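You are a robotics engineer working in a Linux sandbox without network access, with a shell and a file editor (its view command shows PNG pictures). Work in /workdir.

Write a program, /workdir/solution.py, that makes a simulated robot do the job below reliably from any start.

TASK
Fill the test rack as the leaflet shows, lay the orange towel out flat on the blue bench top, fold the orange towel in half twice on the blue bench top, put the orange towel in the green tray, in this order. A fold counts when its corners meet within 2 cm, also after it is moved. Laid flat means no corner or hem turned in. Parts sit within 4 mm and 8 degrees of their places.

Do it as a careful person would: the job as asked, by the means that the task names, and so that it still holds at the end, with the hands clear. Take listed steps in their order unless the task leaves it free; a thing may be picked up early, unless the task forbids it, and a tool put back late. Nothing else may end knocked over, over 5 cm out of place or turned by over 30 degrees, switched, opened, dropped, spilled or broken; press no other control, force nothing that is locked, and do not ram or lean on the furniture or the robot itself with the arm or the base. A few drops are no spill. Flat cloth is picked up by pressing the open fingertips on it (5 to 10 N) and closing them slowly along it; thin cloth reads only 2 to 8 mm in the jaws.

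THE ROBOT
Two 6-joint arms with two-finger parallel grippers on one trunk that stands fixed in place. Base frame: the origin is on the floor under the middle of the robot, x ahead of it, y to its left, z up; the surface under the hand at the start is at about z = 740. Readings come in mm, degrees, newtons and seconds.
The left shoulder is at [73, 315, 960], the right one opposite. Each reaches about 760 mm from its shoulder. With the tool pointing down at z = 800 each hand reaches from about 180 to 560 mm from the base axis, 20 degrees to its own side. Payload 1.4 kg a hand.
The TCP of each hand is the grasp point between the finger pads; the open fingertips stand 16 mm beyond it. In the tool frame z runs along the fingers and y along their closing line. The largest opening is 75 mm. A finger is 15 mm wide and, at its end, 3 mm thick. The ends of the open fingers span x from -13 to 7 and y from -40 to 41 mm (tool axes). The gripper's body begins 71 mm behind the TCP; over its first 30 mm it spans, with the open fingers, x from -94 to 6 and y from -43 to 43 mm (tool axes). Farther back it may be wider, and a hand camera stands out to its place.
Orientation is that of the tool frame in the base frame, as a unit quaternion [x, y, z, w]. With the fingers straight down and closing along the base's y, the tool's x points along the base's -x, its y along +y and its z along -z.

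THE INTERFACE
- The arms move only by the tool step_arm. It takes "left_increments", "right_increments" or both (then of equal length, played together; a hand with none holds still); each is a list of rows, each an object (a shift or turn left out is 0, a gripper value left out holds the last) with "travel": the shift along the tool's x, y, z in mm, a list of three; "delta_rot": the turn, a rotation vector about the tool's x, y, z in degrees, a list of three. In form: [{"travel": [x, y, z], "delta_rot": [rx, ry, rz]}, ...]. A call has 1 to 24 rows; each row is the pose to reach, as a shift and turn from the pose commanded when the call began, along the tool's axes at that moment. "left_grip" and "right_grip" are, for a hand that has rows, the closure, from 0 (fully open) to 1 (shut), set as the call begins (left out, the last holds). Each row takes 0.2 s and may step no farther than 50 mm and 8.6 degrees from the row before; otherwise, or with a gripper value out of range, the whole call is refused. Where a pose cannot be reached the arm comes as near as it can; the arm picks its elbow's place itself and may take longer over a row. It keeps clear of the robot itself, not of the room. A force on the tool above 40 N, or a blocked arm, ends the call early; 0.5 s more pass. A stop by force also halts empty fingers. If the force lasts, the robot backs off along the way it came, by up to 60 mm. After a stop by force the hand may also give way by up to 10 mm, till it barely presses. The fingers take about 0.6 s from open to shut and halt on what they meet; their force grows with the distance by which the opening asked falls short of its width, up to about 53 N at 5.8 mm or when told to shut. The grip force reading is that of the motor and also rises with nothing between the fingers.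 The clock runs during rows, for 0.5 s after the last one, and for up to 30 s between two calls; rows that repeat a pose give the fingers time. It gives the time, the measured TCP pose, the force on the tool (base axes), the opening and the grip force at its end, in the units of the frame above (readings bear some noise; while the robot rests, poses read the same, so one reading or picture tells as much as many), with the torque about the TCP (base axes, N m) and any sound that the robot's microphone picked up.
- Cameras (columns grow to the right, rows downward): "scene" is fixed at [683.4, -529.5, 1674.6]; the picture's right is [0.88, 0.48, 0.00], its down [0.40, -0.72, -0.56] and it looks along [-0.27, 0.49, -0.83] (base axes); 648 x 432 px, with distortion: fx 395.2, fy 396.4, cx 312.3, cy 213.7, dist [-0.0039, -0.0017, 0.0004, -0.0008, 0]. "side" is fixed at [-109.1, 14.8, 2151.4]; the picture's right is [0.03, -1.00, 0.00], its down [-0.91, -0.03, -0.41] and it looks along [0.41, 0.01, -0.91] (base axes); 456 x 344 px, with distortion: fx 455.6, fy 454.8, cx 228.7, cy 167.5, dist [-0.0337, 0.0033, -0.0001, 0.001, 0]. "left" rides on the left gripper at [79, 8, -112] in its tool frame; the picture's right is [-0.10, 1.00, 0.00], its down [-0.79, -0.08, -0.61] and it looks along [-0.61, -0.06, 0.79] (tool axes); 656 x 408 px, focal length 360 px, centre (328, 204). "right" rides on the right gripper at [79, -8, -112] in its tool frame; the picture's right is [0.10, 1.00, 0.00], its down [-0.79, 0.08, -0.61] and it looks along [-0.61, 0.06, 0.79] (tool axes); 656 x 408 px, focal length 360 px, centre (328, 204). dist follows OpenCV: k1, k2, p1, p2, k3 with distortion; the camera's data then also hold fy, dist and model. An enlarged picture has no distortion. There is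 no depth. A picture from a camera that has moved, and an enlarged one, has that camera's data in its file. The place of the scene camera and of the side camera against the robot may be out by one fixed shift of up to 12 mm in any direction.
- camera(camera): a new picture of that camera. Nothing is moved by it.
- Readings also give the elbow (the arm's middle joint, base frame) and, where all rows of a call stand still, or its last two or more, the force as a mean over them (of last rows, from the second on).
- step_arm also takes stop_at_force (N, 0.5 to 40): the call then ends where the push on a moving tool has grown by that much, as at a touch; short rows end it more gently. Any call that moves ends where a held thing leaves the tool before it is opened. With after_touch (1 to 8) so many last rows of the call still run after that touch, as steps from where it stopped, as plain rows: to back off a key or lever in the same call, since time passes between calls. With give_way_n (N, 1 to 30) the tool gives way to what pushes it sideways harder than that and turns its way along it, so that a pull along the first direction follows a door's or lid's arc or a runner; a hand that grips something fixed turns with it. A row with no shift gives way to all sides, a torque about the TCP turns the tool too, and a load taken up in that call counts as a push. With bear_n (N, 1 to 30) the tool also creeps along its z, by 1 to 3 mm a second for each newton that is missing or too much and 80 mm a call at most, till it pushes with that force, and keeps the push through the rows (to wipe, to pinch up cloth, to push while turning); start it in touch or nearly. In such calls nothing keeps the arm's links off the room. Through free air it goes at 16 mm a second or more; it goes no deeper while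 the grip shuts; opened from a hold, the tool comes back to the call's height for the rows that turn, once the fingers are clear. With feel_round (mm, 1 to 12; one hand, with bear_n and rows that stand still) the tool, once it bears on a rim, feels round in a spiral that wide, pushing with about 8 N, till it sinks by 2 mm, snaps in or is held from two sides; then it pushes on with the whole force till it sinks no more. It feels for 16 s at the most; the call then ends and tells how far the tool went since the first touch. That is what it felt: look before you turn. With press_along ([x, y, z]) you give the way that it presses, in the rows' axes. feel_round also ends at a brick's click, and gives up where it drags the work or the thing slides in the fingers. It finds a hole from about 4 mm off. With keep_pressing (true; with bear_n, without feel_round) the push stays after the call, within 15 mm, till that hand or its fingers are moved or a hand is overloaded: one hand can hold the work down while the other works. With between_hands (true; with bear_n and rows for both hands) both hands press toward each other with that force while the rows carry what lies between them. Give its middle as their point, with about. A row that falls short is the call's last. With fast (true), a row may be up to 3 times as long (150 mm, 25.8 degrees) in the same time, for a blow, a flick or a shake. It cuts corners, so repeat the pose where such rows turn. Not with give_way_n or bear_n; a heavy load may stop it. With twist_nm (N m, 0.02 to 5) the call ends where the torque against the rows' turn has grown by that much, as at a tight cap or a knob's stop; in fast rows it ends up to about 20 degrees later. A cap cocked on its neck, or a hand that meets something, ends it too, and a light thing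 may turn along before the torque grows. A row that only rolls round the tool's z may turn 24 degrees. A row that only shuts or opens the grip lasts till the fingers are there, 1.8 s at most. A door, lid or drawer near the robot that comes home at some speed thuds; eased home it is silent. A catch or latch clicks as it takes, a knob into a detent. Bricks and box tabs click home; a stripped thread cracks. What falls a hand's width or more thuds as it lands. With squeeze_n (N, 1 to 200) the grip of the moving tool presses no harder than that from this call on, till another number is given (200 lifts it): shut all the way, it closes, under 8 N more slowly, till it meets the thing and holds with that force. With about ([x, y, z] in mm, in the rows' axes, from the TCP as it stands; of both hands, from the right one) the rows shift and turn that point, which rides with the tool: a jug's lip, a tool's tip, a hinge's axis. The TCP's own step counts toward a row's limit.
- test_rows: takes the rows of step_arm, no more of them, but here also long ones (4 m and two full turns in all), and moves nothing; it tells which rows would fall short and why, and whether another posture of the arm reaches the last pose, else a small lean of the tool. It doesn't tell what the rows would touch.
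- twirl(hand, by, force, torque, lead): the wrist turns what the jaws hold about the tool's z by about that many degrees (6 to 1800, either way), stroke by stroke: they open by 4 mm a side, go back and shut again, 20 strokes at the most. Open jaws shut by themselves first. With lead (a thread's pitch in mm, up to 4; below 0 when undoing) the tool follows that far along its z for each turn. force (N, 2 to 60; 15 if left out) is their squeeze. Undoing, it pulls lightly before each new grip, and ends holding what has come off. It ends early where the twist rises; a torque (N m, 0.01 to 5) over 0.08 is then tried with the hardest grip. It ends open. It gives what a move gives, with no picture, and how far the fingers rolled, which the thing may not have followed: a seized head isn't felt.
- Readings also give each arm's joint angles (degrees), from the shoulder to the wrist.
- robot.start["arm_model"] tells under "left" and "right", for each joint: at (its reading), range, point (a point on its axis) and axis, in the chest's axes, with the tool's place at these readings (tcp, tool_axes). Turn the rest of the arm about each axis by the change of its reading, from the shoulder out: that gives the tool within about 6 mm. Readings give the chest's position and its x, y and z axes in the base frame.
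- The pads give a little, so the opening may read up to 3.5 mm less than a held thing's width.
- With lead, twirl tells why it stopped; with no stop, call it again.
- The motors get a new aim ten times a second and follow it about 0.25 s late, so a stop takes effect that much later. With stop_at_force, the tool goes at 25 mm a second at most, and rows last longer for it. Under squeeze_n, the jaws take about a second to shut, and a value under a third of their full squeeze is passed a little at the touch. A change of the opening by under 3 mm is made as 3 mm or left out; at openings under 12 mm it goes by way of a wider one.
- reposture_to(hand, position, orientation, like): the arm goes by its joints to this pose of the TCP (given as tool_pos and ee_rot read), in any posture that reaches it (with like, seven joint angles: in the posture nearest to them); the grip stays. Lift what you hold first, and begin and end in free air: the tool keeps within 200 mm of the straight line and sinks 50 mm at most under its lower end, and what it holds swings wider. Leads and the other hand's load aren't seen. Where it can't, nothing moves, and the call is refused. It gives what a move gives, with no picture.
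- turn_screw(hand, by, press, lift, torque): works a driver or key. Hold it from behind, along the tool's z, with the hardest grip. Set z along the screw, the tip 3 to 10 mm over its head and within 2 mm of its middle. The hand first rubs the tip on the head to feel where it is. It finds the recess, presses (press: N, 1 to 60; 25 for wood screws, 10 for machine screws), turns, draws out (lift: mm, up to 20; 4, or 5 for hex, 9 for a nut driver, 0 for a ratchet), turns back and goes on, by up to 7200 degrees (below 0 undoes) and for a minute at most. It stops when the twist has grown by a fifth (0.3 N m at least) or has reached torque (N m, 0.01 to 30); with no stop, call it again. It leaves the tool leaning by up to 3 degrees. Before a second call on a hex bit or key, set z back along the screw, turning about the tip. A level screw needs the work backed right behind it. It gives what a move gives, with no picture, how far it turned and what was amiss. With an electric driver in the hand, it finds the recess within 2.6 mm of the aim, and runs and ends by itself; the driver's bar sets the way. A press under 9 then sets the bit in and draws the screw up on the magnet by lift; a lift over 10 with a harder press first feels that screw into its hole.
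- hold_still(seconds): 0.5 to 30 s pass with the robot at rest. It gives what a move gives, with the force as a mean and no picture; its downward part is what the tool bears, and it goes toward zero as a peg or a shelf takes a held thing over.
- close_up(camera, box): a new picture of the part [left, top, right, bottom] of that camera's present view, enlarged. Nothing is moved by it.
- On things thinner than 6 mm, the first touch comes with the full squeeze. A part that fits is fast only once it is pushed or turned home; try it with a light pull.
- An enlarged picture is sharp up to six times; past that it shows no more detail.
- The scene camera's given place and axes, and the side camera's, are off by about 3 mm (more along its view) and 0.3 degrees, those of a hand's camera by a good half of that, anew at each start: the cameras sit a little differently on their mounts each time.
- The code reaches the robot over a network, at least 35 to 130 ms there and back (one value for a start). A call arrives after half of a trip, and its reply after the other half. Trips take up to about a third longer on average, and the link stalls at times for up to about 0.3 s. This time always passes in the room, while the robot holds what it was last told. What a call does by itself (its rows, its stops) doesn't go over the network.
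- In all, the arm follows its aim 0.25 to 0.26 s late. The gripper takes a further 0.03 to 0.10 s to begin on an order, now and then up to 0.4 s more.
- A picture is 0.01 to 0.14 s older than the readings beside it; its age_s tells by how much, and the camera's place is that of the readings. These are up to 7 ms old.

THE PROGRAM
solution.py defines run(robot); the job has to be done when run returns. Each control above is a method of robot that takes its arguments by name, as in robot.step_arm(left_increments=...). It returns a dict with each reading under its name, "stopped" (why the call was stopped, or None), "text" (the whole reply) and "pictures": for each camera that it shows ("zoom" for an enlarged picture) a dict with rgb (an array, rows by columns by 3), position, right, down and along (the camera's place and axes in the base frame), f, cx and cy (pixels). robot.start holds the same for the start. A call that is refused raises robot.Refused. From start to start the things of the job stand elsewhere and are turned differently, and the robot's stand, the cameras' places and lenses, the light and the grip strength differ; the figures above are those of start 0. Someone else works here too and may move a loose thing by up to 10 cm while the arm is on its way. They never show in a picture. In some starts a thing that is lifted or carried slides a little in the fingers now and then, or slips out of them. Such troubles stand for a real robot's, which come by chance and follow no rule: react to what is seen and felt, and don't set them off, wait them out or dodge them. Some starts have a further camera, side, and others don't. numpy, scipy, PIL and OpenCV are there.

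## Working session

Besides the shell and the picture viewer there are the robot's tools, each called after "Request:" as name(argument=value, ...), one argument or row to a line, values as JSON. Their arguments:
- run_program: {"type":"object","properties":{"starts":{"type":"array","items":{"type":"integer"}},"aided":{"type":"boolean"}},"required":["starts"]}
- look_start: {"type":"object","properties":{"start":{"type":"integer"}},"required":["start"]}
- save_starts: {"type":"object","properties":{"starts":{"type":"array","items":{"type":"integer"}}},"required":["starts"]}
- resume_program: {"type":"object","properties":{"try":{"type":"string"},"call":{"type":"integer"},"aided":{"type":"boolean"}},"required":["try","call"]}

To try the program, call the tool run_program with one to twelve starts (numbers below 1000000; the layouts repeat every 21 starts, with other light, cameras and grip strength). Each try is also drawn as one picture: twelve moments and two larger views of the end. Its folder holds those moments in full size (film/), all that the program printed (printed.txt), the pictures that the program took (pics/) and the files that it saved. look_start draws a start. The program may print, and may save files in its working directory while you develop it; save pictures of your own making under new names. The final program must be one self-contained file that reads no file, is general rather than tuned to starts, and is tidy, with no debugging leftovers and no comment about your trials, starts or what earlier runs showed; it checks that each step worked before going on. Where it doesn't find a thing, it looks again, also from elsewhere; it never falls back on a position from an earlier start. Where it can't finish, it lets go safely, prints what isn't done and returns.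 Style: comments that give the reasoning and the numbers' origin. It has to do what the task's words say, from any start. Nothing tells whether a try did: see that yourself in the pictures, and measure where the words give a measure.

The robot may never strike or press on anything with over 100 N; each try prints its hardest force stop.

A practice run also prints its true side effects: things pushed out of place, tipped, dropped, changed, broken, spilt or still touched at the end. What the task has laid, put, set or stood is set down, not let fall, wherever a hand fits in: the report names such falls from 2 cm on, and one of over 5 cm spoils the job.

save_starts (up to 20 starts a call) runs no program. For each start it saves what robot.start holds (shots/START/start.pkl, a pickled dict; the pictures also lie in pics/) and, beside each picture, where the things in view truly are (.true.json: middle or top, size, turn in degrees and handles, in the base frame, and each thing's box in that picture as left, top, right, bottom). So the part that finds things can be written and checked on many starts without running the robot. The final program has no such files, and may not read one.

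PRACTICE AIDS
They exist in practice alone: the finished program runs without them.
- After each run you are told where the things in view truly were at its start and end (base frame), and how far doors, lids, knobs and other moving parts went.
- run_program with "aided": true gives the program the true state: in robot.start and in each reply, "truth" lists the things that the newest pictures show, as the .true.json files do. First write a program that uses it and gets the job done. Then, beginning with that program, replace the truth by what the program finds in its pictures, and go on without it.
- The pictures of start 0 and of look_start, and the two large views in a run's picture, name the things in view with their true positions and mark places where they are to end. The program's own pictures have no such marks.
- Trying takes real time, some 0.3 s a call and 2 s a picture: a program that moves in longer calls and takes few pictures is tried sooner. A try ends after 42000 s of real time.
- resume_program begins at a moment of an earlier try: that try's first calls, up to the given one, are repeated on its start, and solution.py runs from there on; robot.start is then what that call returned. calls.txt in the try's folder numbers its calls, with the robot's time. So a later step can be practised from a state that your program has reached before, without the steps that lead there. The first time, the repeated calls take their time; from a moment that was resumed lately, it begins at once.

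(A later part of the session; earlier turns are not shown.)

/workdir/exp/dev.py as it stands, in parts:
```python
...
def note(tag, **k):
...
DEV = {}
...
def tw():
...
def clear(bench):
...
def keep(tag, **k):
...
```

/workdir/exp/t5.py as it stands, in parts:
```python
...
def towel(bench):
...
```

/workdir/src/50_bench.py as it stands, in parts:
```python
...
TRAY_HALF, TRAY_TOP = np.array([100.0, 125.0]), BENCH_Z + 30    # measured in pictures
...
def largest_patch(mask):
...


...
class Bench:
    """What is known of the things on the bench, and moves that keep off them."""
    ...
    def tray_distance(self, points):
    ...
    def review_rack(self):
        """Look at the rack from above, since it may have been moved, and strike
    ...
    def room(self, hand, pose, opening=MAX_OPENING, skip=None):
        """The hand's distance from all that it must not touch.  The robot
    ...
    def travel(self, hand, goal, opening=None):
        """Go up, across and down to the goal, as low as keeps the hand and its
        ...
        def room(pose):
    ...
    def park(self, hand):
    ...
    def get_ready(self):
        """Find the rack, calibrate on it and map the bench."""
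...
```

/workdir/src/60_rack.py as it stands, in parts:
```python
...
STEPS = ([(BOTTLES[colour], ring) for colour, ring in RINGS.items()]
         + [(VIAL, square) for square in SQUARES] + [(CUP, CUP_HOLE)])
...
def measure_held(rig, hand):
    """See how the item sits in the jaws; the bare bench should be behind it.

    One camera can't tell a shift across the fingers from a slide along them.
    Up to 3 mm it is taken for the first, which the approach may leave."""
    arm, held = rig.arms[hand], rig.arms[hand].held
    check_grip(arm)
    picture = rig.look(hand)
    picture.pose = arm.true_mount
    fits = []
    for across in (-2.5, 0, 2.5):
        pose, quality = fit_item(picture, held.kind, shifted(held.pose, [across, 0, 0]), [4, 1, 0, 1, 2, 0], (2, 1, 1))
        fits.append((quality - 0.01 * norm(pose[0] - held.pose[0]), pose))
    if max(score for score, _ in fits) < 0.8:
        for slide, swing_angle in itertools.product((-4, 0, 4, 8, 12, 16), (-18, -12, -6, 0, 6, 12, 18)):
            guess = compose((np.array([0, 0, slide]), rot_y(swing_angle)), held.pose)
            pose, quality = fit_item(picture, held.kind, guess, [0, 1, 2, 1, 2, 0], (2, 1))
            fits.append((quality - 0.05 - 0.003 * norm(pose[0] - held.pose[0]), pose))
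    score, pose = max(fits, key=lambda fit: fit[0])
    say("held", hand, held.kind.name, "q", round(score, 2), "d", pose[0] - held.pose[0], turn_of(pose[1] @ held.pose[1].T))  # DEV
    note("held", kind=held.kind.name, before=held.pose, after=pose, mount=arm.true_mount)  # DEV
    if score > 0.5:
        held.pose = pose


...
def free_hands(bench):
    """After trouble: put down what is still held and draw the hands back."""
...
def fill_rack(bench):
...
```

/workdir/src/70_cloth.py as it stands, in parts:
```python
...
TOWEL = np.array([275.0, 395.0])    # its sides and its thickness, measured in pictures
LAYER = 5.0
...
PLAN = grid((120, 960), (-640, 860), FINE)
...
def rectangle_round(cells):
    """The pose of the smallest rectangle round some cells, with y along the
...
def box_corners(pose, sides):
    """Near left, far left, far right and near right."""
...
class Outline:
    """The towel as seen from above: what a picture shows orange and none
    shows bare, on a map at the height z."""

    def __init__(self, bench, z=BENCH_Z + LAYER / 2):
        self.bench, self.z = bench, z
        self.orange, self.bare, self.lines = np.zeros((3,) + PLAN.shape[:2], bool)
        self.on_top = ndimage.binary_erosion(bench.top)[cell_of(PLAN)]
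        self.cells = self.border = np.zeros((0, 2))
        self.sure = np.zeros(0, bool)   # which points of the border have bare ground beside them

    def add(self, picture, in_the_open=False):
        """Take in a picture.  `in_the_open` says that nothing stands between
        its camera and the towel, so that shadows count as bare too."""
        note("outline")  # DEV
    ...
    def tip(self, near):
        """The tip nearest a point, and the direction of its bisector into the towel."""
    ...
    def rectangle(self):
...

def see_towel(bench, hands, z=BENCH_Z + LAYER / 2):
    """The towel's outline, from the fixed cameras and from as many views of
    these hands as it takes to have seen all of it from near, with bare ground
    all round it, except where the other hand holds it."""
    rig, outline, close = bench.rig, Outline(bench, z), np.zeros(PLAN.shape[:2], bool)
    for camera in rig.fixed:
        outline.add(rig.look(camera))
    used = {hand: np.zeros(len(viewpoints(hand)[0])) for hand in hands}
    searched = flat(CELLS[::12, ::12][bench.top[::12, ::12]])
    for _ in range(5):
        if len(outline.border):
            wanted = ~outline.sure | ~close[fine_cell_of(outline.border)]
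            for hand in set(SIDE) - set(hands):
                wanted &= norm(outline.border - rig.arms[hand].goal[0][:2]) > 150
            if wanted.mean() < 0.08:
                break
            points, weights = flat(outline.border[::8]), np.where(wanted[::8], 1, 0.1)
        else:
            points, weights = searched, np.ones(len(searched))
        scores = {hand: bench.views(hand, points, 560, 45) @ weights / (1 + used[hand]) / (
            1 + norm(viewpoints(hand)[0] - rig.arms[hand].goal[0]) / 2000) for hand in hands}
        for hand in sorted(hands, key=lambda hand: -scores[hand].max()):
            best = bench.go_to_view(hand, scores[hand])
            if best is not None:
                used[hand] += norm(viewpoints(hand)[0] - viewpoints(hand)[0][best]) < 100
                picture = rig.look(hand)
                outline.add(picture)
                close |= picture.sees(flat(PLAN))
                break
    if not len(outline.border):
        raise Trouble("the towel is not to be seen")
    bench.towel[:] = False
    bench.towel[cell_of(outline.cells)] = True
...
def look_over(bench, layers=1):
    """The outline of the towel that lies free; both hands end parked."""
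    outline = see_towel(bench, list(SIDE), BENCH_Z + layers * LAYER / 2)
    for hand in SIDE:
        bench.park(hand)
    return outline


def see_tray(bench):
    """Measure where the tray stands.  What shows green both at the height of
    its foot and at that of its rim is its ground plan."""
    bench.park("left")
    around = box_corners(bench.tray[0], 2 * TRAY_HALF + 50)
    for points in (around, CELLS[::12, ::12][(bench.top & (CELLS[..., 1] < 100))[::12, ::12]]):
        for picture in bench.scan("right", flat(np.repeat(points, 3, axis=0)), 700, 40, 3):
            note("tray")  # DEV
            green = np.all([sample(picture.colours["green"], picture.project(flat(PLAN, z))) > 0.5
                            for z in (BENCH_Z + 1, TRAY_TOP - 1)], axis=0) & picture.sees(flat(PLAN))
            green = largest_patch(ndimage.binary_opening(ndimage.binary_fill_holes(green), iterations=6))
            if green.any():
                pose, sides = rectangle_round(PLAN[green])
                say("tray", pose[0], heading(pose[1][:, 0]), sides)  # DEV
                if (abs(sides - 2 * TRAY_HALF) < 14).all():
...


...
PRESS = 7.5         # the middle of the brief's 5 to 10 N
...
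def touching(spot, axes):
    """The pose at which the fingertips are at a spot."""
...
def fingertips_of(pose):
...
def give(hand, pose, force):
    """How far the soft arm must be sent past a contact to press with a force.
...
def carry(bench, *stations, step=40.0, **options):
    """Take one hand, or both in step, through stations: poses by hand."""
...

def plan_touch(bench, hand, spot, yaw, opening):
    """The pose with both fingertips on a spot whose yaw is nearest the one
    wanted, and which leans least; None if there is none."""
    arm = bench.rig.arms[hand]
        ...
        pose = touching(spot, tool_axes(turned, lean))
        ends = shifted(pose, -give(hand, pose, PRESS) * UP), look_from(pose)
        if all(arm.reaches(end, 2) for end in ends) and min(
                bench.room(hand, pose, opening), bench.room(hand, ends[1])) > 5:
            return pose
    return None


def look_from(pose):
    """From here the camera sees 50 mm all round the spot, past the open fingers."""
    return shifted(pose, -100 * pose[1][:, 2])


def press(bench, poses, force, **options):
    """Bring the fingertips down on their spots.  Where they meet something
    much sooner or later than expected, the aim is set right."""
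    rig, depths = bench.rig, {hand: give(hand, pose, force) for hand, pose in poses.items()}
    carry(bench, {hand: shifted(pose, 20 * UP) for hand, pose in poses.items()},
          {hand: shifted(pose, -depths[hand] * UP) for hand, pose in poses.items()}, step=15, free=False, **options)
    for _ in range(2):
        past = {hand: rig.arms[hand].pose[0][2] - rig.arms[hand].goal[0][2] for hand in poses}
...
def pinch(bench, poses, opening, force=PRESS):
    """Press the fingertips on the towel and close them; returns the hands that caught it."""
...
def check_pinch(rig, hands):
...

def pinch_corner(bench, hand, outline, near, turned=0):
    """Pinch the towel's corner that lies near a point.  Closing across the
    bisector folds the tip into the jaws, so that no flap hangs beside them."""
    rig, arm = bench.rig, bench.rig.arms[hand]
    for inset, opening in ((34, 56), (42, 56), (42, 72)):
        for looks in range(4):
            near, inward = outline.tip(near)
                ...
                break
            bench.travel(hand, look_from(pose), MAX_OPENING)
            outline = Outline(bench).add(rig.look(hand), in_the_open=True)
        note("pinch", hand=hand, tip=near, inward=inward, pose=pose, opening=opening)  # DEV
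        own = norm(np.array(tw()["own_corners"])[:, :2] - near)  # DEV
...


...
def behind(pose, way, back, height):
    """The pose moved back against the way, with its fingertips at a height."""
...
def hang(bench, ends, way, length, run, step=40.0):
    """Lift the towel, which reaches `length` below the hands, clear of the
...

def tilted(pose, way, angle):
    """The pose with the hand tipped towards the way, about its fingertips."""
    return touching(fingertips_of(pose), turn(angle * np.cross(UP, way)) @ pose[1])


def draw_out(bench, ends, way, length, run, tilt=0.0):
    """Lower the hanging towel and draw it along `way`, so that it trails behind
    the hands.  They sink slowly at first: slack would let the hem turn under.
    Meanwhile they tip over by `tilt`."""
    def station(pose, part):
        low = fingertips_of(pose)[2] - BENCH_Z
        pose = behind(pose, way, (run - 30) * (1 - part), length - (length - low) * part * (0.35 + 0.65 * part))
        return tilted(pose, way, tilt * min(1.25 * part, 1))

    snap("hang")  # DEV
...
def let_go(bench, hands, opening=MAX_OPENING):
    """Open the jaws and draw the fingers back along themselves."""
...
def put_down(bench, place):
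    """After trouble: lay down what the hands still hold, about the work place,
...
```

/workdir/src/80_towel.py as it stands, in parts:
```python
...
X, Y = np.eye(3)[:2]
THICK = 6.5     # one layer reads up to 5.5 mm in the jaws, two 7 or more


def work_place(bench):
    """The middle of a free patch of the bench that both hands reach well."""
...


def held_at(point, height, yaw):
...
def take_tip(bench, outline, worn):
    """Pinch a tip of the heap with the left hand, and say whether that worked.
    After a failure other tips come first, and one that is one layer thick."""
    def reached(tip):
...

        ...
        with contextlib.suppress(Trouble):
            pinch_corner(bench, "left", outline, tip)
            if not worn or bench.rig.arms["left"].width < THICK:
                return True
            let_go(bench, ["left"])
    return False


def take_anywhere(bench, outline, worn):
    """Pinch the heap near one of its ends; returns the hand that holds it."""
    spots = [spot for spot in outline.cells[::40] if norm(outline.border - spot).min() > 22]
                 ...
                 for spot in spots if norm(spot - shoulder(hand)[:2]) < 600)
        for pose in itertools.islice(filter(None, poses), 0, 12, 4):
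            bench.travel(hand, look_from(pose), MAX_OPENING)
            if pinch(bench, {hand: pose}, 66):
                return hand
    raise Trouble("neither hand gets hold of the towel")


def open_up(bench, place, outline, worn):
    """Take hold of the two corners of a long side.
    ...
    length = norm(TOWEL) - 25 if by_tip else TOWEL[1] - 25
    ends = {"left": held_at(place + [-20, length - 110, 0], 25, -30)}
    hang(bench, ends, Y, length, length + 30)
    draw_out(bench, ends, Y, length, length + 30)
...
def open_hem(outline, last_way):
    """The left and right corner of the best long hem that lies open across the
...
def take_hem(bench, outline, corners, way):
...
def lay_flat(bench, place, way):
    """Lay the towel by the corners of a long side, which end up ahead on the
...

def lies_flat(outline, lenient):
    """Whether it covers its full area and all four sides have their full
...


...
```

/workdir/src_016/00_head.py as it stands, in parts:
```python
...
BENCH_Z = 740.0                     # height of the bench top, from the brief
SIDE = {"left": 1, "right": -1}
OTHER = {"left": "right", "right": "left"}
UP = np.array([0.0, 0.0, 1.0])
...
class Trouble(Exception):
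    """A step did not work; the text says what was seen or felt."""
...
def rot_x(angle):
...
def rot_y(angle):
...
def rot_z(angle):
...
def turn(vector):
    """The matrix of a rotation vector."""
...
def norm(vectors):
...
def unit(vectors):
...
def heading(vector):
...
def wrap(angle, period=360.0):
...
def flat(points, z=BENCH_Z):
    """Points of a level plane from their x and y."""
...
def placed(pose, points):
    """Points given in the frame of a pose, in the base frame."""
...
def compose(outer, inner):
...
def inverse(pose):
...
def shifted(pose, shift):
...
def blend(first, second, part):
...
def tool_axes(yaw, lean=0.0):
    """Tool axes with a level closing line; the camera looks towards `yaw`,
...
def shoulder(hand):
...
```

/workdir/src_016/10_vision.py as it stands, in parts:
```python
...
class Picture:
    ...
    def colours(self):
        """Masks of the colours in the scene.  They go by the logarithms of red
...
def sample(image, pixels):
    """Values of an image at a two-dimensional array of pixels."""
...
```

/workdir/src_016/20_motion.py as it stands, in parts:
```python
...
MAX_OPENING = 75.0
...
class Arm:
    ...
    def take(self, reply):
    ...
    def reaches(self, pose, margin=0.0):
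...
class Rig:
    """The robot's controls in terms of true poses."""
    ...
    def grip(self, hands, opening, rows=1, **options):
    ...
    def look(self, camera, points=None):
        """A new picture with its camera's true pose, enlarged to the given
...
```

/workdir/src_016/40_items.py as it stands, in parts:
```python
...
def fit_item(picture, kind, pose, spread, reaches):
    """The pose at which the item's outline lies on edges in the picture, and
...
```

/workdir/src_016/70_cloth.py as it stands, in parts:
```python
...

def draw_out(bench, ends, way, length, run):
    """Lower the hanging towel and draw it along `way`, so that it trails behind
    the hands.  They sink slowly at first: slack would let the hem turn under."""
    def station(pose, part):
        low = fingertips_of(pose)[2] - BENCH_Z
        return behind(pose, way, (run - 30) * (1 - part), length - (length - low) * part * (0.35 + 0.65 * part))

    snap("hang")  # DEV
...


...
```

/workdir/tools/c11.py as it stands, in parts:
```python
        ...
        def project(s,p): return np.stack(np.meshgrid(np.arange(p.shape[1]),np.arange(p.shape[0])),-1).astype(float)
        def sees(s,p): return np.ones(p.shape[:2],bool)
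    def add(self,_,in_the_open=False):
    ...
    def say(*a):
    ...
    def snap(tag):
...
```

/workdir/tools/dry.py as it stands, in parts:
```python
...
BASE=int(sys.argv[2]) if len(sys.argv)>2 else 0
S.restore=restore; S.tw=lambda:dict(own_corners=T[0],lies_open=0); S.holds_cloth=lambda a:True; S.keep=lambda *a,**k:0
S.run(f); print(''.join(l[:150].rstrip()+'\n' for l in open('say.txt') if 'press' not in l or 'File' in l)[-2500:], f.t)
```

```bash
cd /workdir; cp -r src src_017; python3 - <<'E'
import re
def sub(path, old, new):
    s = open(path).read(); assert s.count(old) == 1, (path, old, s.count(old)); open(path, 'w').write(s.replace(old, new))
sub('src/60_rack.py', '''        for slide, swing_angle in itertools.product((-4, 0, 4, 8, 12, 16), (-18, -12, -6, 0, 6, 12, 18)):
            guess = compose((np.array([0, 0, slide]), rot_y(swing_angle)), held.pose)
            pose, quality = fit_item(picture, held.kind, guess, [0, 1, 2, 1, 2, 0], (2, 1))
            fits.append((quality - 0.05 - 0.003 * norm(pose[0] - held.pose[0]), pose))
''', '''        for slide in (-4, 0, 4, 8, 12):
            pose, quality = fit_item(picture, held.kind, shifted(held.pose, [0, 0, slide]), [0, 1, 2, 1, 1, 0], (2, 1))
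            fits.append((quality - 0.05 - 0.006 * norm(pose[0] - held.pose[0]), pose))
''')
f = 'src/70_cloth.py'
sub(f, '''        for hand in sorted(hands, key=lambda hand: -scores[hand].max()):
            best''', '''        for hand in sorted(hands, key=lambda hand: -scores[hand].max()):
            if OTHER[hand] in hands:
                bench.park(OTHER[hand])
            best''')
sub(f, '''    """Measure where the tray stands.  What shows green both at the height of
    its foot and at that of its rim is its ground plan."""''', '''    """Measure where the tray stands.  What shows green, or towel, both at the
    height of its foot and at that of its rim is its ground plan."""''')
sub(f, '''            green = np.all([sample(picture.colours["green"], picture.project(flat(PLAN, z))) > 0.5
                            for z in (BENCH_Z + 1, TRAY_TOP - 1)], axis=0) & picture.sees(flat(PLAN))
            green = largest_patch(ndimage.binary_opening(ndimage.binary_fill_holes(green), iterations=6))
            if green.any():
                pose, sides = rectangle_round(PLAN[green])
''', '''            green, orange = (np.array([sample(picture.colours[colour], picture.project(flat(PLAN, z)))
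                                       for z in (BENCH_Z + 1, TRAY_TOP - 1)]) for colour in ("green", "orange"))
            plan = ((green + orange).min(0) > 0.5) & picture.sees(flat(PLAN))
            labels = ndimage.label(ndimage.binary_opening(ndimage.binary_fill_holes(plan), iterations=6))[0]
            greens = labels[(labels > 0) & (green[1] > 0.5)]
            if len(greens):
                pose, sides = rectangle_round(PLAN[labels == np.bincount(greens).argmax()])
''')
sub(f, '''def plan_touch(bench, hand, spot, yaw, opening):
    """The pose with both fingertips on a spot whose yaw is nearest the one
    wanted, and which leans least; None if there is none."""''', '''def plan_touch(bench, hand, spot, yaw, opening, drag=0):
    """The pose with both fingertips on a spot, from which they can be moved on by `drag`,
    whose yaw is nearest the one wanted and which leans least; None if there is none."""''')
sub(f, '''        ends = shifted(pose, -give(hand, pose, PRESS) * UP), look_from(pose)
        if all(arm.reaches(end, 2) for end in ends) and min(
                bench.room(hand, pose, opening), bench.room(hand, ends[1])) > 5:
            return pose
''', '''        touches = pose, shifted(pose, drag)
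        needed = [shifted(touch, -give(hand, touch, PRESS) * UP) for touch in touches] + [look_from(pose)]
        if (all(arm.reaches(end, 2) for end in needed) and bench.room(hand, look_from(pose)) > 5
                and all(bench.room(hand, touch, opening) > 5 for touch in touches)):
            return pose
''')
sub(f, '''    return shifted(pose, -100 * pose[1][:, 2])

''', '''    return shifted(pose, -100 * pose[1][:, 2])


def look_at_spot(bench, hand, pose, layers=1):
    """The towel's outline as a hand sees it from just before it touches.  What
    is left of the hand's errors is then the same in the look and the touch."""
    bench.travel(hand, look_from(pose), MAX_OPENING)
    return Outline(bench, layers).add(bench.rig.look(hand), in_the_open=True)

''')
sub(f, '''    shows bare, on a map at the height z."""

    def __init__(self, bench, z=BENCH_Z + LAYER / 2):
        self.bench, self.z = bench, z
''', '''    shows bare, on a map at half the height of so many layers."""

    def __init__(self, bench, layers=1):
        self.z = BENCH_Z + layers * LAYER / 2
''')
sub(f, 'def see_towel(bench, hands, z=BENCH_Z + LAYER / 2):', 'def see_towel(bench, hands, layers=1):')
sub(f, 'Outline(bench, z), np.zeros', 'Outline(bench, layers), np.zeros')
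sub(f, 'see_towel(bench, list(SIDE), BENCH_Z + layers * LAYER / 2)', 'see_towel(bench, list(SIDE), layers)')
sub(f, '''def pinch_corner(bench, hand, outline, near, turned=0):
    """Pinch the towel's corner that lies near a point.  Closing across the
    bisector folds the tip into the jaws, so that no flap hangs beside them."""
    rig, arm = bench.rig, bench.rig.arms[hand]
    for inset, opening in ((34, 56), (42, 56), (42, 72)):
''', '''def pinch_corner(bench, hand, outline, near, turned=0, tries=((34, 56), (42, 56), (42, 72))):
    """Pinch the towel's corner that lies near a point, trying pairs of inset and opening.  Closing
    across the bisector folds the tip into the jaws, so that no flap hangs beside them."""
    arm = bench.rig.arms[hand]
    for inset, opening in tries:
''')
sub(f, '''            bench.travel(hand, look_from(pose), MAX_OPENING)
            outline = Outline(bench).add(rig.look(hand), in_the_open=True)
        note("pinch"''', '''            outline = look_at_spot(bench, hand, pose)
        note("pinch"''')
sub(f, '''def tilted(pose, way, angle):
    """The pose with the hand tipped towards the way, about its fingertips."""
    return touching(fingertips_of(pose), turn(angle * np.cross(UP, way)) @ pose[1])


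def draw_out(bench, ends, way, length, run, tilt=0.0):
    """Lower the hanging towel and draw it along `way`, so that it trails behind
    the hands.  They sink slowly at first: slack would let the hem turn under.
    Meanwhile they tip over by `tilt`."""''', '''def draw_out(bench, ends, way, length, run):
    """Lower the hanging towel and draw it along `way`, so that it trails behind
    the hands.  They sink slowly at first: slack would let the hem turn under."""''')
sub(f, '''        pose = behind(pose, way, (run - 30) * (1 - part), length - (length - low) * part * (0.35 + 0.65 * part))
        return tilted(pose, way, tilt * min(1.25 * part, 1))
''', '''        return behind(pose, way, (run - 30) * (1 - part), length - (length - low) * part * (0.35 + 0.65 * part))
''')
f = 'src/80_towel.py'
sub(f, '''    """Pinch a tip of the heap with the left hand, and say whether that worked.
    After a failure other tips come first, and one that is one layer thick."""''', '''    """Pinch one layer at a tip of the heap with the left hand, and say whether
    that worked.  Tips at which it has failed before come last."""''')
sub(f, '''            pinch_corner(bench, "left", outline, tip)
            if not worn or bench.rig.arms["left"].width < THICK:
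                return True
            let_go(bench, ["left"])
''', '''            for tries in (((34, 56), (42, 56), (42, 72)), ((30, 44), (30, 50))):    # narrower jaws catch less
                pinch_corner(bench, "left", outline, tip, tries=tries)
                if bench.rig.arms["left"].width < THICK:
                    return True
                let_go(bench, ["left"])
''')
sub(f, '''    """Pinch the heap near one of its ends; returns the hand that holds it."""''', '''    """Pinch the heap near one of its ends, its top layer alone if that can be
    done; returns the hand that holds it."""''')
sub(f, '''        for pose in itertools.islice(filter(None, poses), 0, 12, 4):
            bench.travel(hand, look_from(pose), MAX_OPENING)
            if pinch(bench, {hand: pose}, 66):
''', '''        for opening, pose in zip((44, 54, 66), itertools.islice(filter(None, poses), 0, None, 4)):
            bench.travel(hand, look_from(pose), MAX_OPENING)
            if pinch(bench, {hand: pose}, opening):
''')
sub(f, '''    ends = {"left": held_at(place + [-20, length - 110, 0], 25, -30)}
''', '''    beyond = 110 + 0.4 * max(place[1] - 75, 0)      # how far right it starts, for the right hand to reach its end
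    ends = {"left": held_at(place + [-20, length - beyond, 0], 25, -30)}
''')
s = open(f).read()
s = s[:s.index('def lies_flat')] + '''def smooth_hem(bench, outline, corners, goals):
    """Press a hand on each of a long hem's corners and slide them to their
    goals, as far as these are within reach.  Unlike a pinch, it leaves no pleat."""
    rig, poses, drags = bench.rig, {}, {}
    inset, first, last = DEV["smooth"]  # DEV
    for hand, near, goal in zip(SIDE, corners, goals):
        view = outline
        for looks in range(2):
            near, inward = view.tip(near)
            spot = flat(near + inset * inward, BENCH_Z + LAYER)
            yaw = heading(spot - shoulder(hand))
            yaw += wrap(heading(inward) - yaw, 180) if first else 0
            for part in (1, 0.6, 0.3):
                drags[hand] = flat(part * (goal - near), 0)
                poses[hand] = plan_touch(bench, hand, spot, yaw, last, drags[hand])
                if poses[hand] is not None:
                    break
            else:
                raise Trouble(f"the {hand} hand can't get at the towel's corner")
            if not looks:
                view = look_at_spot(bench, hand, poses[hand])
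    before = np.array(tw()["own_corners"])  # DEV
    press(bench, poses, PRESS, **{f"{hand}_grip": 1 - first / MAX_OPENING for hand in SIDE})
    start = {hand: arm.pose[0] for hand, arm in rig.arms.items()}  # DEV
    carry(bench, {hand: shifted(arm.goal, drags[hand]) for hand, arm in rig.arms.items()}, step=10, free=False,
          **{f"{hand}_grip": 1 - last / MAX_OPENING for hand in SIDE})
    say("drag", [(hand, drags[hand][:2], arm.pose[0] - start[hand], arm.force) for hand, arm in rig.arms.items()])  # DEV
    carry(bench, {hand: shifted(arm.pose, 60 * UP) for hand, arm in rig.arms.items()}, step=30, free=False)
    snap("smoothed")  # DEV
    say("  moved", np.int32(np.array(tw()["own_corners"]) - before)[:, :2].tolist())  # DEV


def smooth(bench, place, outline):
    """Pull the ridges out of a towel that lies open: by the far hem, then the near one.
    Each corner is sent some 15 mm too far, since the soft arms trail as they drag."""
    corners = outline.corners()
    sides = outline.rectangle()[0][0][1] + (TOWEL[1] / 2 + 15) * np.array([1, -1])
    far = max(place[0] + TOWEL[0] / 2 + 20, corners[1:3, 0].max() + 15)
    near = max(far - TOWEL[0] - 35, place[0] - TOWEL[0] / 2 - 25)
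    for x, hem in ((far, corners[[1, 2]]), (near, corners[[0, 3]])):
        smooth_hem(bench, outline, hem, np.stack([[x, x], sides], 1))


def shortfalls(outline):
    """By how much the left, far, right and near side are shorter than the
    towel's; all of their length if it has not four corners."""
    with contextlib.suppress(Trouble):
        corners = outline.corners()
        say("sides", round(outline.share, 3), np.tile(TOWEL, 2) - norm(corners - np.roll(corners, -1, axis=0)))  # DEV
        return np.tile(TOWEL, 2) - norm(corners - np.roll(corners, -1, axis=0))
    return np.tile(TOWEL, 2)


def lies_open(outline):
    """Whether no more than ridges seem to keep it from lying flat."""
    short = shortfalls(outline)
    return outline.share > 0.75 and short.min() > -20 and short.max() < 125


def lies_flat(outline, lenient=True):
    """Whether it covers its full area and all four sides have their full
    length, short of what low waves and the rounding of the tips take."""
    share, short = (0.95, [22, 32]) if lenient else (0.975, [16, 20])
    return outline.share > share and (abs(shortfalls(outline)) < np.tile(short, 2)).all()


def spread_towel(bench, place, outline):
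    """Lay the towel out until it lies flat; returns its outline.  A lay that nearly
    worked is smoothed, or repeated by a hem; otherwise it starts again from a corner."""
    way, worn, hems_left, smoothings_left = 0 * X, [], 0, 1
    while in_time(bench):
        before = outline.share
        smoothing = smoothings_left and lies_open(outline)
        hem = open_hem(outline, way) if hems_left and not smoothing else None
        DEV["smooth"] = R.choice([(22, 0, 0), (42, 36, 66)])  # DEV
        say(f"SMOOTH {DEV['smooth']}" if smoothing else "REFINE" if hem else "OPEN", hem[1] if hem else "")  # DEV
        try:
            if smoothing:
                smoothings_left -= 1
                smooth(bench, place, outline)
            else:
                smoothings_left = 2
                if hem:
                    way, hems_left = hem[1], hems_left - 1
                    take_hem(bench, outline, *hem)
                else:
                    way, hems_left = 0 * X, 3
                    open_up(bench, place, outline, worn)
                    way, hems_left = -X, 2
                lay_flat(bench, place, way)
                worn = []
        except Trouble as trouble:
            print(f"Trying again: {trouble}.")
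            say("TROUBLE", trouble)  # DEV
            worn = put_down(bench, place)
        outline = look_over(bench)
        report(bench, outline, "flat")  # DEV
        if smoothing and outline.share < before + 0.015:
            smoothings_left = 0
        if hem and outline.share < 0.7:
            hems_left = 0
        if lies_flat(outline, lenient=not smoothings_left):
            return outline
    raise Trouble("the towel does not come to lie flat")

'''
s = s.replace('''def work_place(bench):''', '''def in_time(bench):
    return bench.rig.reply["time"] < TIME_LIMIT and not late()


def work_place(bench):''').replace('''THICK = 6.5''', '''TIME_LIMIT = 2400.0     # three times what the job takes if nothing goes wrong
THICK = 6.5''')
open(f, 'w').write(s)
E
cat > src/85_fold.py <<'E'
# ------------------------------------------------------------------ folding

def steady_poses(bench, hand, *stations, tilt=0.0):
    """Poses for the spot and yaw of a pinch and of the stations after it, all with the
    same least lean that reaches them: a change of lean on the way would twist the towel.
    A tilt takes the hand to its right."""
    arm = bench.rig.arms[hand]
    for lean in range(0, 45, 2):
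        poses = [touching(spot, rot_z(yaw) @ rot_x(tilt) @ tool_axes(0, lean)) for spot, yaw in stations]
        needed = poses + [shifted(poses[0], -give(hand, poses[0], PRESS) * UP), look_from(poses[0])]
        if all(arm.reaches(pose, 1.5) for pose in needed):
            return poses
    raise Trouble(f"the {hand} hand can't reach the towel where it lies")


def check_unmoved(shift):
    if norm(shift) > 25:
        raise Trouble("the towel is not where it was seen")


def hem_spot(outline, first, second):
    """The spot 22 mm inside the middle of a short hem, which may be bowed, and the yaw
    that faces the towel.  The hem's corners are near two points, given clockwise.
    The upper layer has the shorter way as it is laid, so it gets 3 mm less."""
    first, second = outline.tip(first)[0], outline.tip(second)[0]
    along, middle = unit(second - first), (first + second) / 2 - [DEV["shift"], 0]
    inward = along[::-1] * [1, -1]
    hem = outline.border[norm(outline.border - middle) < 60]
    if not len(hem):
        raise Trouble("the towel's hem is not straight")
    hem = hem[abs((hem - middle) @ along).argmin()]
    say("hem", first, second, "bow", round((hem - middle) @ inward), "true", np.int32(tw()["own_corners"]).tolist())  # DEV
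    return flat(middle + ((hem - middle) @ inward + 22) * inward, BENCH_Z + LAYER), heading(inward)


def fold_lengthwise(bench, place, outline):
    """Lift the flat towel by the middles of its short hems and lay it down with the fold
    ahead.  Its own weight brings the corners together.  The strip is laid far enough to
    the left for the left hand to reach its right end."""
    spots, poses, ends = {}, {}, {}
    for hand, corners in zip(SIDE, outline.corners().reshape(2, 2, 2)):
        view = look_at_spot(bench, hand, *steady_poses(bench, hand, hem_spot(outline, *corners)))
        spots[hand] = hem_spot(view, *corners)
        check_unmoved(spots[hand][0] - hem_spot(outline, *corners)[0])
    gap = norm(spots["left"][0] - spots["right"][0]) + 4
    for hand, side in SIDE.items():
        end = flat([place[0] + 20, max(place[1], 95) + side * gap / 2], BENCH_Z + 20)
        poses[hand], ends[hand] = steady_poses(bench, hand, spots[hand], (end, -90 * side))
    if len(pinch(bench, poses, 56)) < 2:
        raise Trouble("the hands do not catch the towel's hems")
    hang(bench, ends, X, 135, 190, step=20)
    draw_out(bench, ends, X, 135, 190)
    let_go(bench, list(SIDE), 56)
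    return look_over(bench, 2)


def arch(start, end, parts):
    """Stations of the left hand on a half ellipse, 120 mm high.  That is lower than the
    half strip is long, so the other half is never lifted."""
    return [{"left": shifted(blend(start, end, (1 - np.cos(angle)) / 2), 120 * np.sin(angle) * UP)}
            for angle in np.pi * parts]


def fold_across(bench, place, outline):
    """Turn the strip's right end over onto its left end, like a page.

    The hand stays upright, so the end arrives rolled back under the fingers.  Brushed
    open, its corners lie 93 mm beyond them and 43 mm to their side (measured in pictures)."""
    rig = bench.rig
    lying, _, _, seen = flat(outline.corners(), BENCH_Z + 2 * LAYER)
    yaw = heading(lying - seen) - 90
    across, along, _ = rot_z(yaw).T
    view = look_at_spot(bench, "left", *steady_poses(bench, "left", (seen + 10 * (across + along), yaw)), 3)
    turning = flat(view.tip(seen[:2])[0], BENCH_Z + 2 * LAYER)
    check_unmoved(turning - seen)
    say("turning", seen[:2], turning[:2], "true", np.int32(tw()["own_corners"]).tolist())  # DEV
    to_end = 43 * across - 93 * along + 35 * UP
    # The pleat in the jaws draws the strip along by about 15 mm.
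    start, end = steady_poses(bench, "left", (turning + 48 * across + 34 * along, yaw), (lying - 15 * along + to_end, yaw))
    if not pinch(bench, {"left": start}, 56, 9) or rig.arms["left"].width < THICK - 0.5:
        raise Trouble("the left hand does not catch both layers")
    carry(bench, *arch(start, end, np.linspace(0.05, 0.6, 11)), step=30, free=False)
    # Turned a little, the camera sees where the lying end has got to.
    top = rig.arms["left"].goal
    carry(bench, {"left": touching(fingertips_of(top), rot_z(20) @ top[1])}, free=False)
    before = lying  # DEV
    lying = flat(Outline(bench, 3).add(rig.look("left"), in_the_open=True).tip(lying[:2])[0], BENCH_Z + 2 * LAYER)
    note("top")  # DEV
    say("lying", before[:2], lying[:2], "true", np.int32(tw()["own_corners"]).tolist())  # DEV
    end = touching(lying + to_end, end[1])
    carry(bench, *arch(start, end, np.linspace(0.6, 1, 9)), step=30, free=False)
    check_pinch(rig, ["left"])
    say("tip", fingertips_of(rig.arms["left"].pose) - fingertips_of(end), rig.arms["left"].width)  # DEV
    rig.grip(["left"], MAX_OPENING, 2, squeeze_n=200)
    carry(bench, {"left": shifted(end, 35 * UP)}, free=False)
    snap("hook")  # DEV
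    # The four layers are 24 mm high, the rolled end 40 to 48 mm.
    brush = shifted(end, 20 * across)
    carry(bench, {"left": behind(brush, along, 48, 80)}, free=False, left_grip=1)
    carry(bench, *({"left": behind(brush, along, back, height)} for back, height in (
        (45, 30), (-25, 32), (-55, 60), (-55, 140))), step=15, free=False)
    DEV["lying"] = lying  # DEV
    return look_over(bench, 4)


def move_packet(bench, place, outline):
    """Take the packet by its second fold and lay it down in the tray, with that fold leading.

    The hand tilts so that one finger is on the packet and the other on the bench, 8 mm
    beyond it: that catches all layers.  It grips 20 mm off the middle towards the open
    side, where the layers could otherwise slide apart."""
    tray, tilt, opening = see_tray(bench), 20, 60
    box, way = outline.rectangle()[0], -tray[1][:, 1]

    def spot_in(view):
        local = placed(inverse(box), flat(view.border))
        fold = local[abs(local[:, 0] + 20) < 12, 1].min(initial=0)
        return placed(box, [-20, fold - 8, 0] + opening / 2 * rot_x(tilt)[:, 1]), heading(box[1][:, 0])

    spot = spot_in(look_at_spot(bench, "right", *steady_poses(bench, "right", spot_in(outline), tilt=tilt), 4))
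    check_unmoved(spot[0] - spot_in(outline)[0])
    say("nose", spot_in(outline)[0], spot[0])  # DEV
    start, end = steady_poses(bench, "right", spot, (placed(tray, [-20, -75, 34]), heading(tray[1][:, 0])), tilt=tilt)
    if not pinch(bench, {"right": start}, opening):
        raise Trouble("the right hand does not catch the folded towel")
    DEV["mid"] = tray[0] + [0, 100, 60]  # DEV
    # It is peeled off the bench, not dragged, so that the layers stay as they lie.
    carry(bench, *({"right": behind(start, -box[1][:, 1], back, height)} for back, height in ((60, 130), (110, 230))),
          {"right": behind(end, way, 270, 225)}, step=25, free=False)
    draw_out(bench, {"right": end}, way, 195, 270)
    let_go(bench, ["right"], 45)
    see_tray(bench)
    return look_over(bench, 6)


def has_shape(outline, sides, slack):
    """Whether the towel fills a rectangle with about these sides that lies across the robot's front."""
    box, seen = outline.rectangle()
    return ((abs(seen - sides) < slack).all() and abs(heading(box[1][:, 0])) < 25
            and outline.share * TOWEL.prod() > 0.84 * seen.prod())


def is_strip(bench, outline):
    """The fold is round and the strip comes to lie bowed, which makes it wider than half the towel."""
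    return has_shape(outline, [155, 402], [15, 15])


def is_packet(bench, outline):
    return has_shape(outline, [156, 208], [18, 18]) and bench.tray_distance(flat(outline.cells)).min() > 20


def is_in_tray(bench, outline):
    inside = abs(placed(inverse(bench.tray[0]), flat(outline.border))[:, :2]) < TRAY_HALF
    return has_shape(outline, [156, 208], [20, 20]) and inside.all()


E
cat > src/90_run.py <<'E'
# ------------------------------------------------------------------ the job

# Each step with its check; a step starts from the towel's outline and returns the new one.
TOWEL_STEPS = [("laying the towel flat", spread_towel, lambda bench, outline: lies_flat(outline)),
               ("the first fold", fold_lengthwise, is_strip),
               ("the second fold", fold_across, is_packet),
               ("putting the towel in the tray", move_packet, is_in_tray)]


def do_towel(bench, undone):
    """Go through the towel's steps.  One that fails is repeated if the towel still
    lies as it did before; otherwise the towel is laid out anew."""
    see_tray(bench)
    place, outline = work_place(bench), look_over(bench)
    say("place", place)  # DEV
    done = repeats = 0
    while done < len(TOWEL_STEPS):
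        undone[:] = [name for name, _, _ in TOWEL_STEPS[done:]]
        if not in_time(bench):
            raise Trouble("the time is up")
        name, step, check = TOWEL_STEPS[done]
        DEV.update(mid=place + 60 * UP, shift=R.choice([2, 5, 8]))  # DEV
        say("STEP", name, DEV["shift"])  # DEV
        try:
            outline = step(bench, place, outline)
            report_step(bench, outline, done, place)  # DEV
            if not check(bench, outline):
                raise Trouble(f"{name} has not worked")
            done, repeats = done + 1, 0
        except Trouble as trouble:
            print(f"Trying again: {trouble}.")
            say("TROUBLE", trouble)  # DEV
            put_down(bench, place)
            outline, repeats = look_over(bench, 2 ** max(done - 1, 0)), repeats + 1
            if done and (repeats > 3 or not TOWEL_STEPS[done - 1][2](bench, outline)):
                done = repeats = 0
    undone.clear()


def run(robot):
    bench, undone = Bench(Rig(robot)), ["filling the rack"] + [name for name, _, _ in TOWEL_STEPS]
    DEV.update(rig=bench.rig, t0=time.time(), bench=bench)  # DEV
    try:
        bench.get_ready()
        say("rack", bench.rack[0], *[arm.errors for arm in bench.rig.arms.values()])  # DEV
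        fill_rack(bench)
        undone.pop(0)
        keep("racked")  # DEV
        do_towel(bench, undone)
        undone.append("checking the rack")
        bench.review_rack()
        if len(bench.racked) < len(STEPS):
            fill_rack(bench)
        undone.clear()
    except Trouble as trouble:
        print(f"Giving up: {trouble}.  Not done: {', '.join(undone)}.")
        say("GIVE UP", trouble)  # DEV
        with contextlib.suppress(Trouble):
            free_hands(bench)
    for hand in SIDE:
        with contextlib.suppress(Trouble):
            bench.park(hand)
    say("END", undone)  # DEV
    return bench  # DEV
E
cat > exp/t6.py <<'E'

import os, random
R = random.Random(os.urandom(4)); DEV.update(limit=7000, smooth=(22, 0, 0), shift=5)
def corners(): return np.array(tw()['own_corners'])
def stack():
    "corners bottom to top, from their mean; distances"
    c = corners(); c = c[np.argsort(c[:, 2])]; d = norm(c[:, None, :2] - c[:, :2]); o = corners()[:, :2]
    return 'stack', np.int32(c - [*c[:, :2].mean(0), 740]).tolist(), 'cyc', np.int32(norm(o - np.roll(o, -1, 0))), 'max', round(d.max())
def pairs():
    c = corners(); out = []
    for a, b in ((0, 3), (1, 2)):
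        lo, hi = sorted((c[a], c[b]), key=lambda p: p[2]); out.append(np.int32(hi - lo).tolist())
    return 'top-bottom', out
def report(bench, o, tag):
    r, sides = o.rectangle(); note('look-' + tag); snap(tag); c = corners()
    say('RECT', tag, r[0][:2], round(heading(r[1][:, 0])), sides, 'area', round(o.share, 3), 'open', tw()['lies_open'], *(('true', np.int32(norm(c - np.roll(c, -1, 0)))) if tag == 'flat' else pairs() if tag == 'fold1' else stack()))
def peek(bench, hand, point, yaws, tag):
    for yaw in yaws:
        for lean in (0, 10, 20, 28):
            pose = shifted(touching(flat(point), tool_axes(yaw, lean)), 0); pose = shifted(pose, -70 * pose[1][:, 2] + 20 * UP)
            if bench.rig.arms[hand].reaches(pose, 2) and bench.room(hand, pose) > 10:
                bench.travel(hand, pose, 75); bench.rig.look(hand); note('peek-' + tag); bench.park(hand); return
def report_step(bench, o, done, place):
    tag = ['flat', 'fold1', 'fold2', 'tray'][done]
    if done: report(bench, o, tag)
    keep(tag, o=o, place=place, lying=DEV.get('lying'))
    if done == 2: peek(bench, 'left', box_corners(*o.rectangle())[0], [-45, -20], tag)
def late(): return time.time() - DEV['t0'] > DEV['limit']
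TIME_LIMIT = 1e9
job = main
def main(robot):
    bench = job(robot)
    while not late() and len(bench.racked) == len(STEPS):
        try: do_towel(bench, [])
        except Exception as t: say('TROUBLE', t if isinstance(t, Trouble) else traceback.format_exc()[-600:]); put_down(bench, work_place(bench))
E
cat build.sh; cat tools/c11.py tools/dry.py
```

```text
#!/bin/bash
# build.sh [exp files...] : dev build; build.sh final : final program
cd /workdir
if [ "$1" = final ]; then cat src/*.py | grep -v '# DEV$' > solution.py
else (cat src/*.py | sed 's/^def run(robot)/def main(robot)/'; cat exp/dev.py "$@") > solution.py; fi
python3 -m py_compile solution.py && wc -l solution.py
from rp import *
# kinematic dry run of exp/t5 with synthetic outlines: c11.py LAYOUTS
from fake import Fake
import traceback,os,u
os.makedirs('/tmp/fake',exist_ok=True)
for s in map(int,sys.argv[1:]):
    os.chdir('/workdir'); S,L,rig,P,pic,r=state(f'009_start{s}'); b=S.Bench(rig); b.rack=(r,S.rot_z(0))
    n=int(re.findall(r'\[(\d+) \d+s\] items',open(f'runs/009_start{s}/say.txt').read())[0]); os.chdir('/tmp/fake')
    for p in P:
        if p['n']<=n and p['data']['f']<600: b.note_furniture(pic(p))
    b.place_leaflet(); tray=(S.flat(r+[185,-20,0]),np.eye(3)); b.tray=(tray,S.TRAY_HALF,10); S.see_tray=lambda b:tray; S.truth=lambda n:0
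    place=S.work_place(b); print('==',s,place,tray[0],'leaflet',b.leaflet[0][0])
    b.racked={hole:S.Item(kind,(S.flat(hole,-22),np.eye(3))) for kind,hole in S.STEPS}
    S.note=lambda *a,**k:None
    o0=S.Outline(b).add(pic([p for p in P if p['cam']=='scene'][0]))
    f=Fake(s,S); rig.robot=f; S.ncalls=lambda:0; S.tw=lambda:dict(own_corners=np.zeros((4,3)),lies_open=0)
    S.keep=lambda *a,**k:None
    for h in S.SIDE: rig.jump(h,S.PARKED[h])
    S.holds_cloth=lambda a:True; cur=[o0.border]; real=S.Outline.add
    class Pic:
        def project(s,p): return np.stack(np.meshgrid(np.arange(p.shape[1]),np.arange(p.shape[0])),-1).astype(float)
        def sees(s,p): return np.ones(p.shape[:2],bool)
    def add(self,_,in_the_open=False):
        m=cv2.fillPoly(np.zeros(S.PLAN.shape[:2],np.float32),[np.int32((np.array(cur[0])[:,:2]-S.PLAN[0,0])[:,::-1]/2)],1); p=Pic(); p.colours=dict(orange=m,bench=1-m,green=0*m); p.smooth=np.ones(m.shape+(3,),np.float32); return real(self,p)
    S.Outline.add=add; rig.look=lambda *a:Pic()
    def show(tag): print('  ',tag,[(np.int32(S.fingertips_of(a.goal)).tolist(),round(np.degrees(np.arccos(min(1,-a.goal[1][2,2]))))) for a in rig.arms.values()],round(S.arms_apart({h:a.goal for h,a in rig.arms.items()})),[round(b.room(h,a.goal,0)) for h,a in rig.arms.items()],round(f.t))
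    def rect(c,a,d,yaw=0): return c[:2]+(np.array([(-1,-1),(1,-1),(1,1),(-1,1)])*[a/2,d/2])@S.rot_z(yaw)[:2,:2].T
    stage=[0]; mode=['']; opens=[0]; done=[0]
    def say(*a):
        w=a[0].split()[0]
        if w in('FOLD1','FOLD2','MOVE','OPEN','REFINE'): mode[0]=w; mode[1:]=a[1:]; stage[0]=0; opens[0]+=w=='OPEN'
        if w in('FOLD1','FOLD2','MOVE','OPEN','REFINE','TROUBLE','tips'): print(*a)
        if w=='TROUBLE':
            if 'beyond the left' in str(a[1]): done[0]+=1
            else: raise SystemExit
    S.say=say
    def snap(tag):
        if tag in('hang','laid','took'): show(tag)
        l,rr=[S.fingertips_of(a.goal)[:2] for a in rig.arms.values()]
        if tag=='laid':
            stage[0]+=1
            if mode[0]=='OPEN' and done[0]: done[0]+=1; cur[0]=rect(place,200,300)
            elif mode[0]=='OPEN' and stage[0]==1: cur[0]=l+np.array([(0,20),(70,-330),(0,-440),(-70,-330)])
            elif mode[0]=='OPEN' and stage[0]==2: cur[0]=l+np.array([(0,20),(0,-450),(-210,-290),(0,-10)])
            elif mode[0]=='OPEN': cur[0]=rect(place,240,385)
            elif mode[0]=='REFINE': cur[0]=rect(place,275,395)
            elif mode[0]=='FOLD1': cur[0]=rect(np.array([l[0]-55,place[1]]),140,395)
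            elif mode[0]=='FOLD2': cur[0]=rect(l+S.rot_z(-35)[:2,:2]@[68-mode[1],85],140,200,-35)
            elif mode[0]=='MOVE': cur[0]=rect(rr+[0,85],140,200); done[0]+=1
    S.snap=snap; S.DEV.update(bench=b,t0=time.time(),limit=1e9); S.late=lambda:done[0]>=2
    try: S.towel(b)
    except (Exception,SystemExit): print(traceback.format_exc()[-700:])
    print(f.t)
# dry.py LAYOUT: kinematic dry run of a resumed experiment
import sys,os; sys.path.insert(0,'/workdir/tools')
from fake import *
import pickle,traceback
S=load(); os.makedirs('/tmp/fake',exist_ok=True); f=Fake(int(sys.argv[1])%21,S); os.chdir('/tmp/fake')
if os.path.exists('say.txt'): os.remove('say.txt')
real=S.restore; T=[None]
def restore(robot,path):
    b=real(robot,path); f.p={h:a.aim for h,a in b.rig.arms.items()}; n=int(path.split('cp')[1][:-4])
    for l in open(os.path.dirname(path)+'/say.txt'):
        if ' snap ' in l: T[0]=eval(l[l.find('[['):l.find(']]')+2]) if int(l[1:].split()[0])+BASE<=n or T[0] is None else T[0]
    return b
BASE=int(sys.argv[2]) if len(sys.argv)>2 else 0
S.restore=restore; S.tw=lambda:dict(own_corners=T[0],lies_open=0); S.holds_cloth=lambda a:True; S.keep=lambda *a,**k:0
S.run(f); print(''.join(l[:150].rstrip()+'\n' for l in open('say.txt') if 'press' not in l or 'File' in l)[-2500:], f.t)
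```

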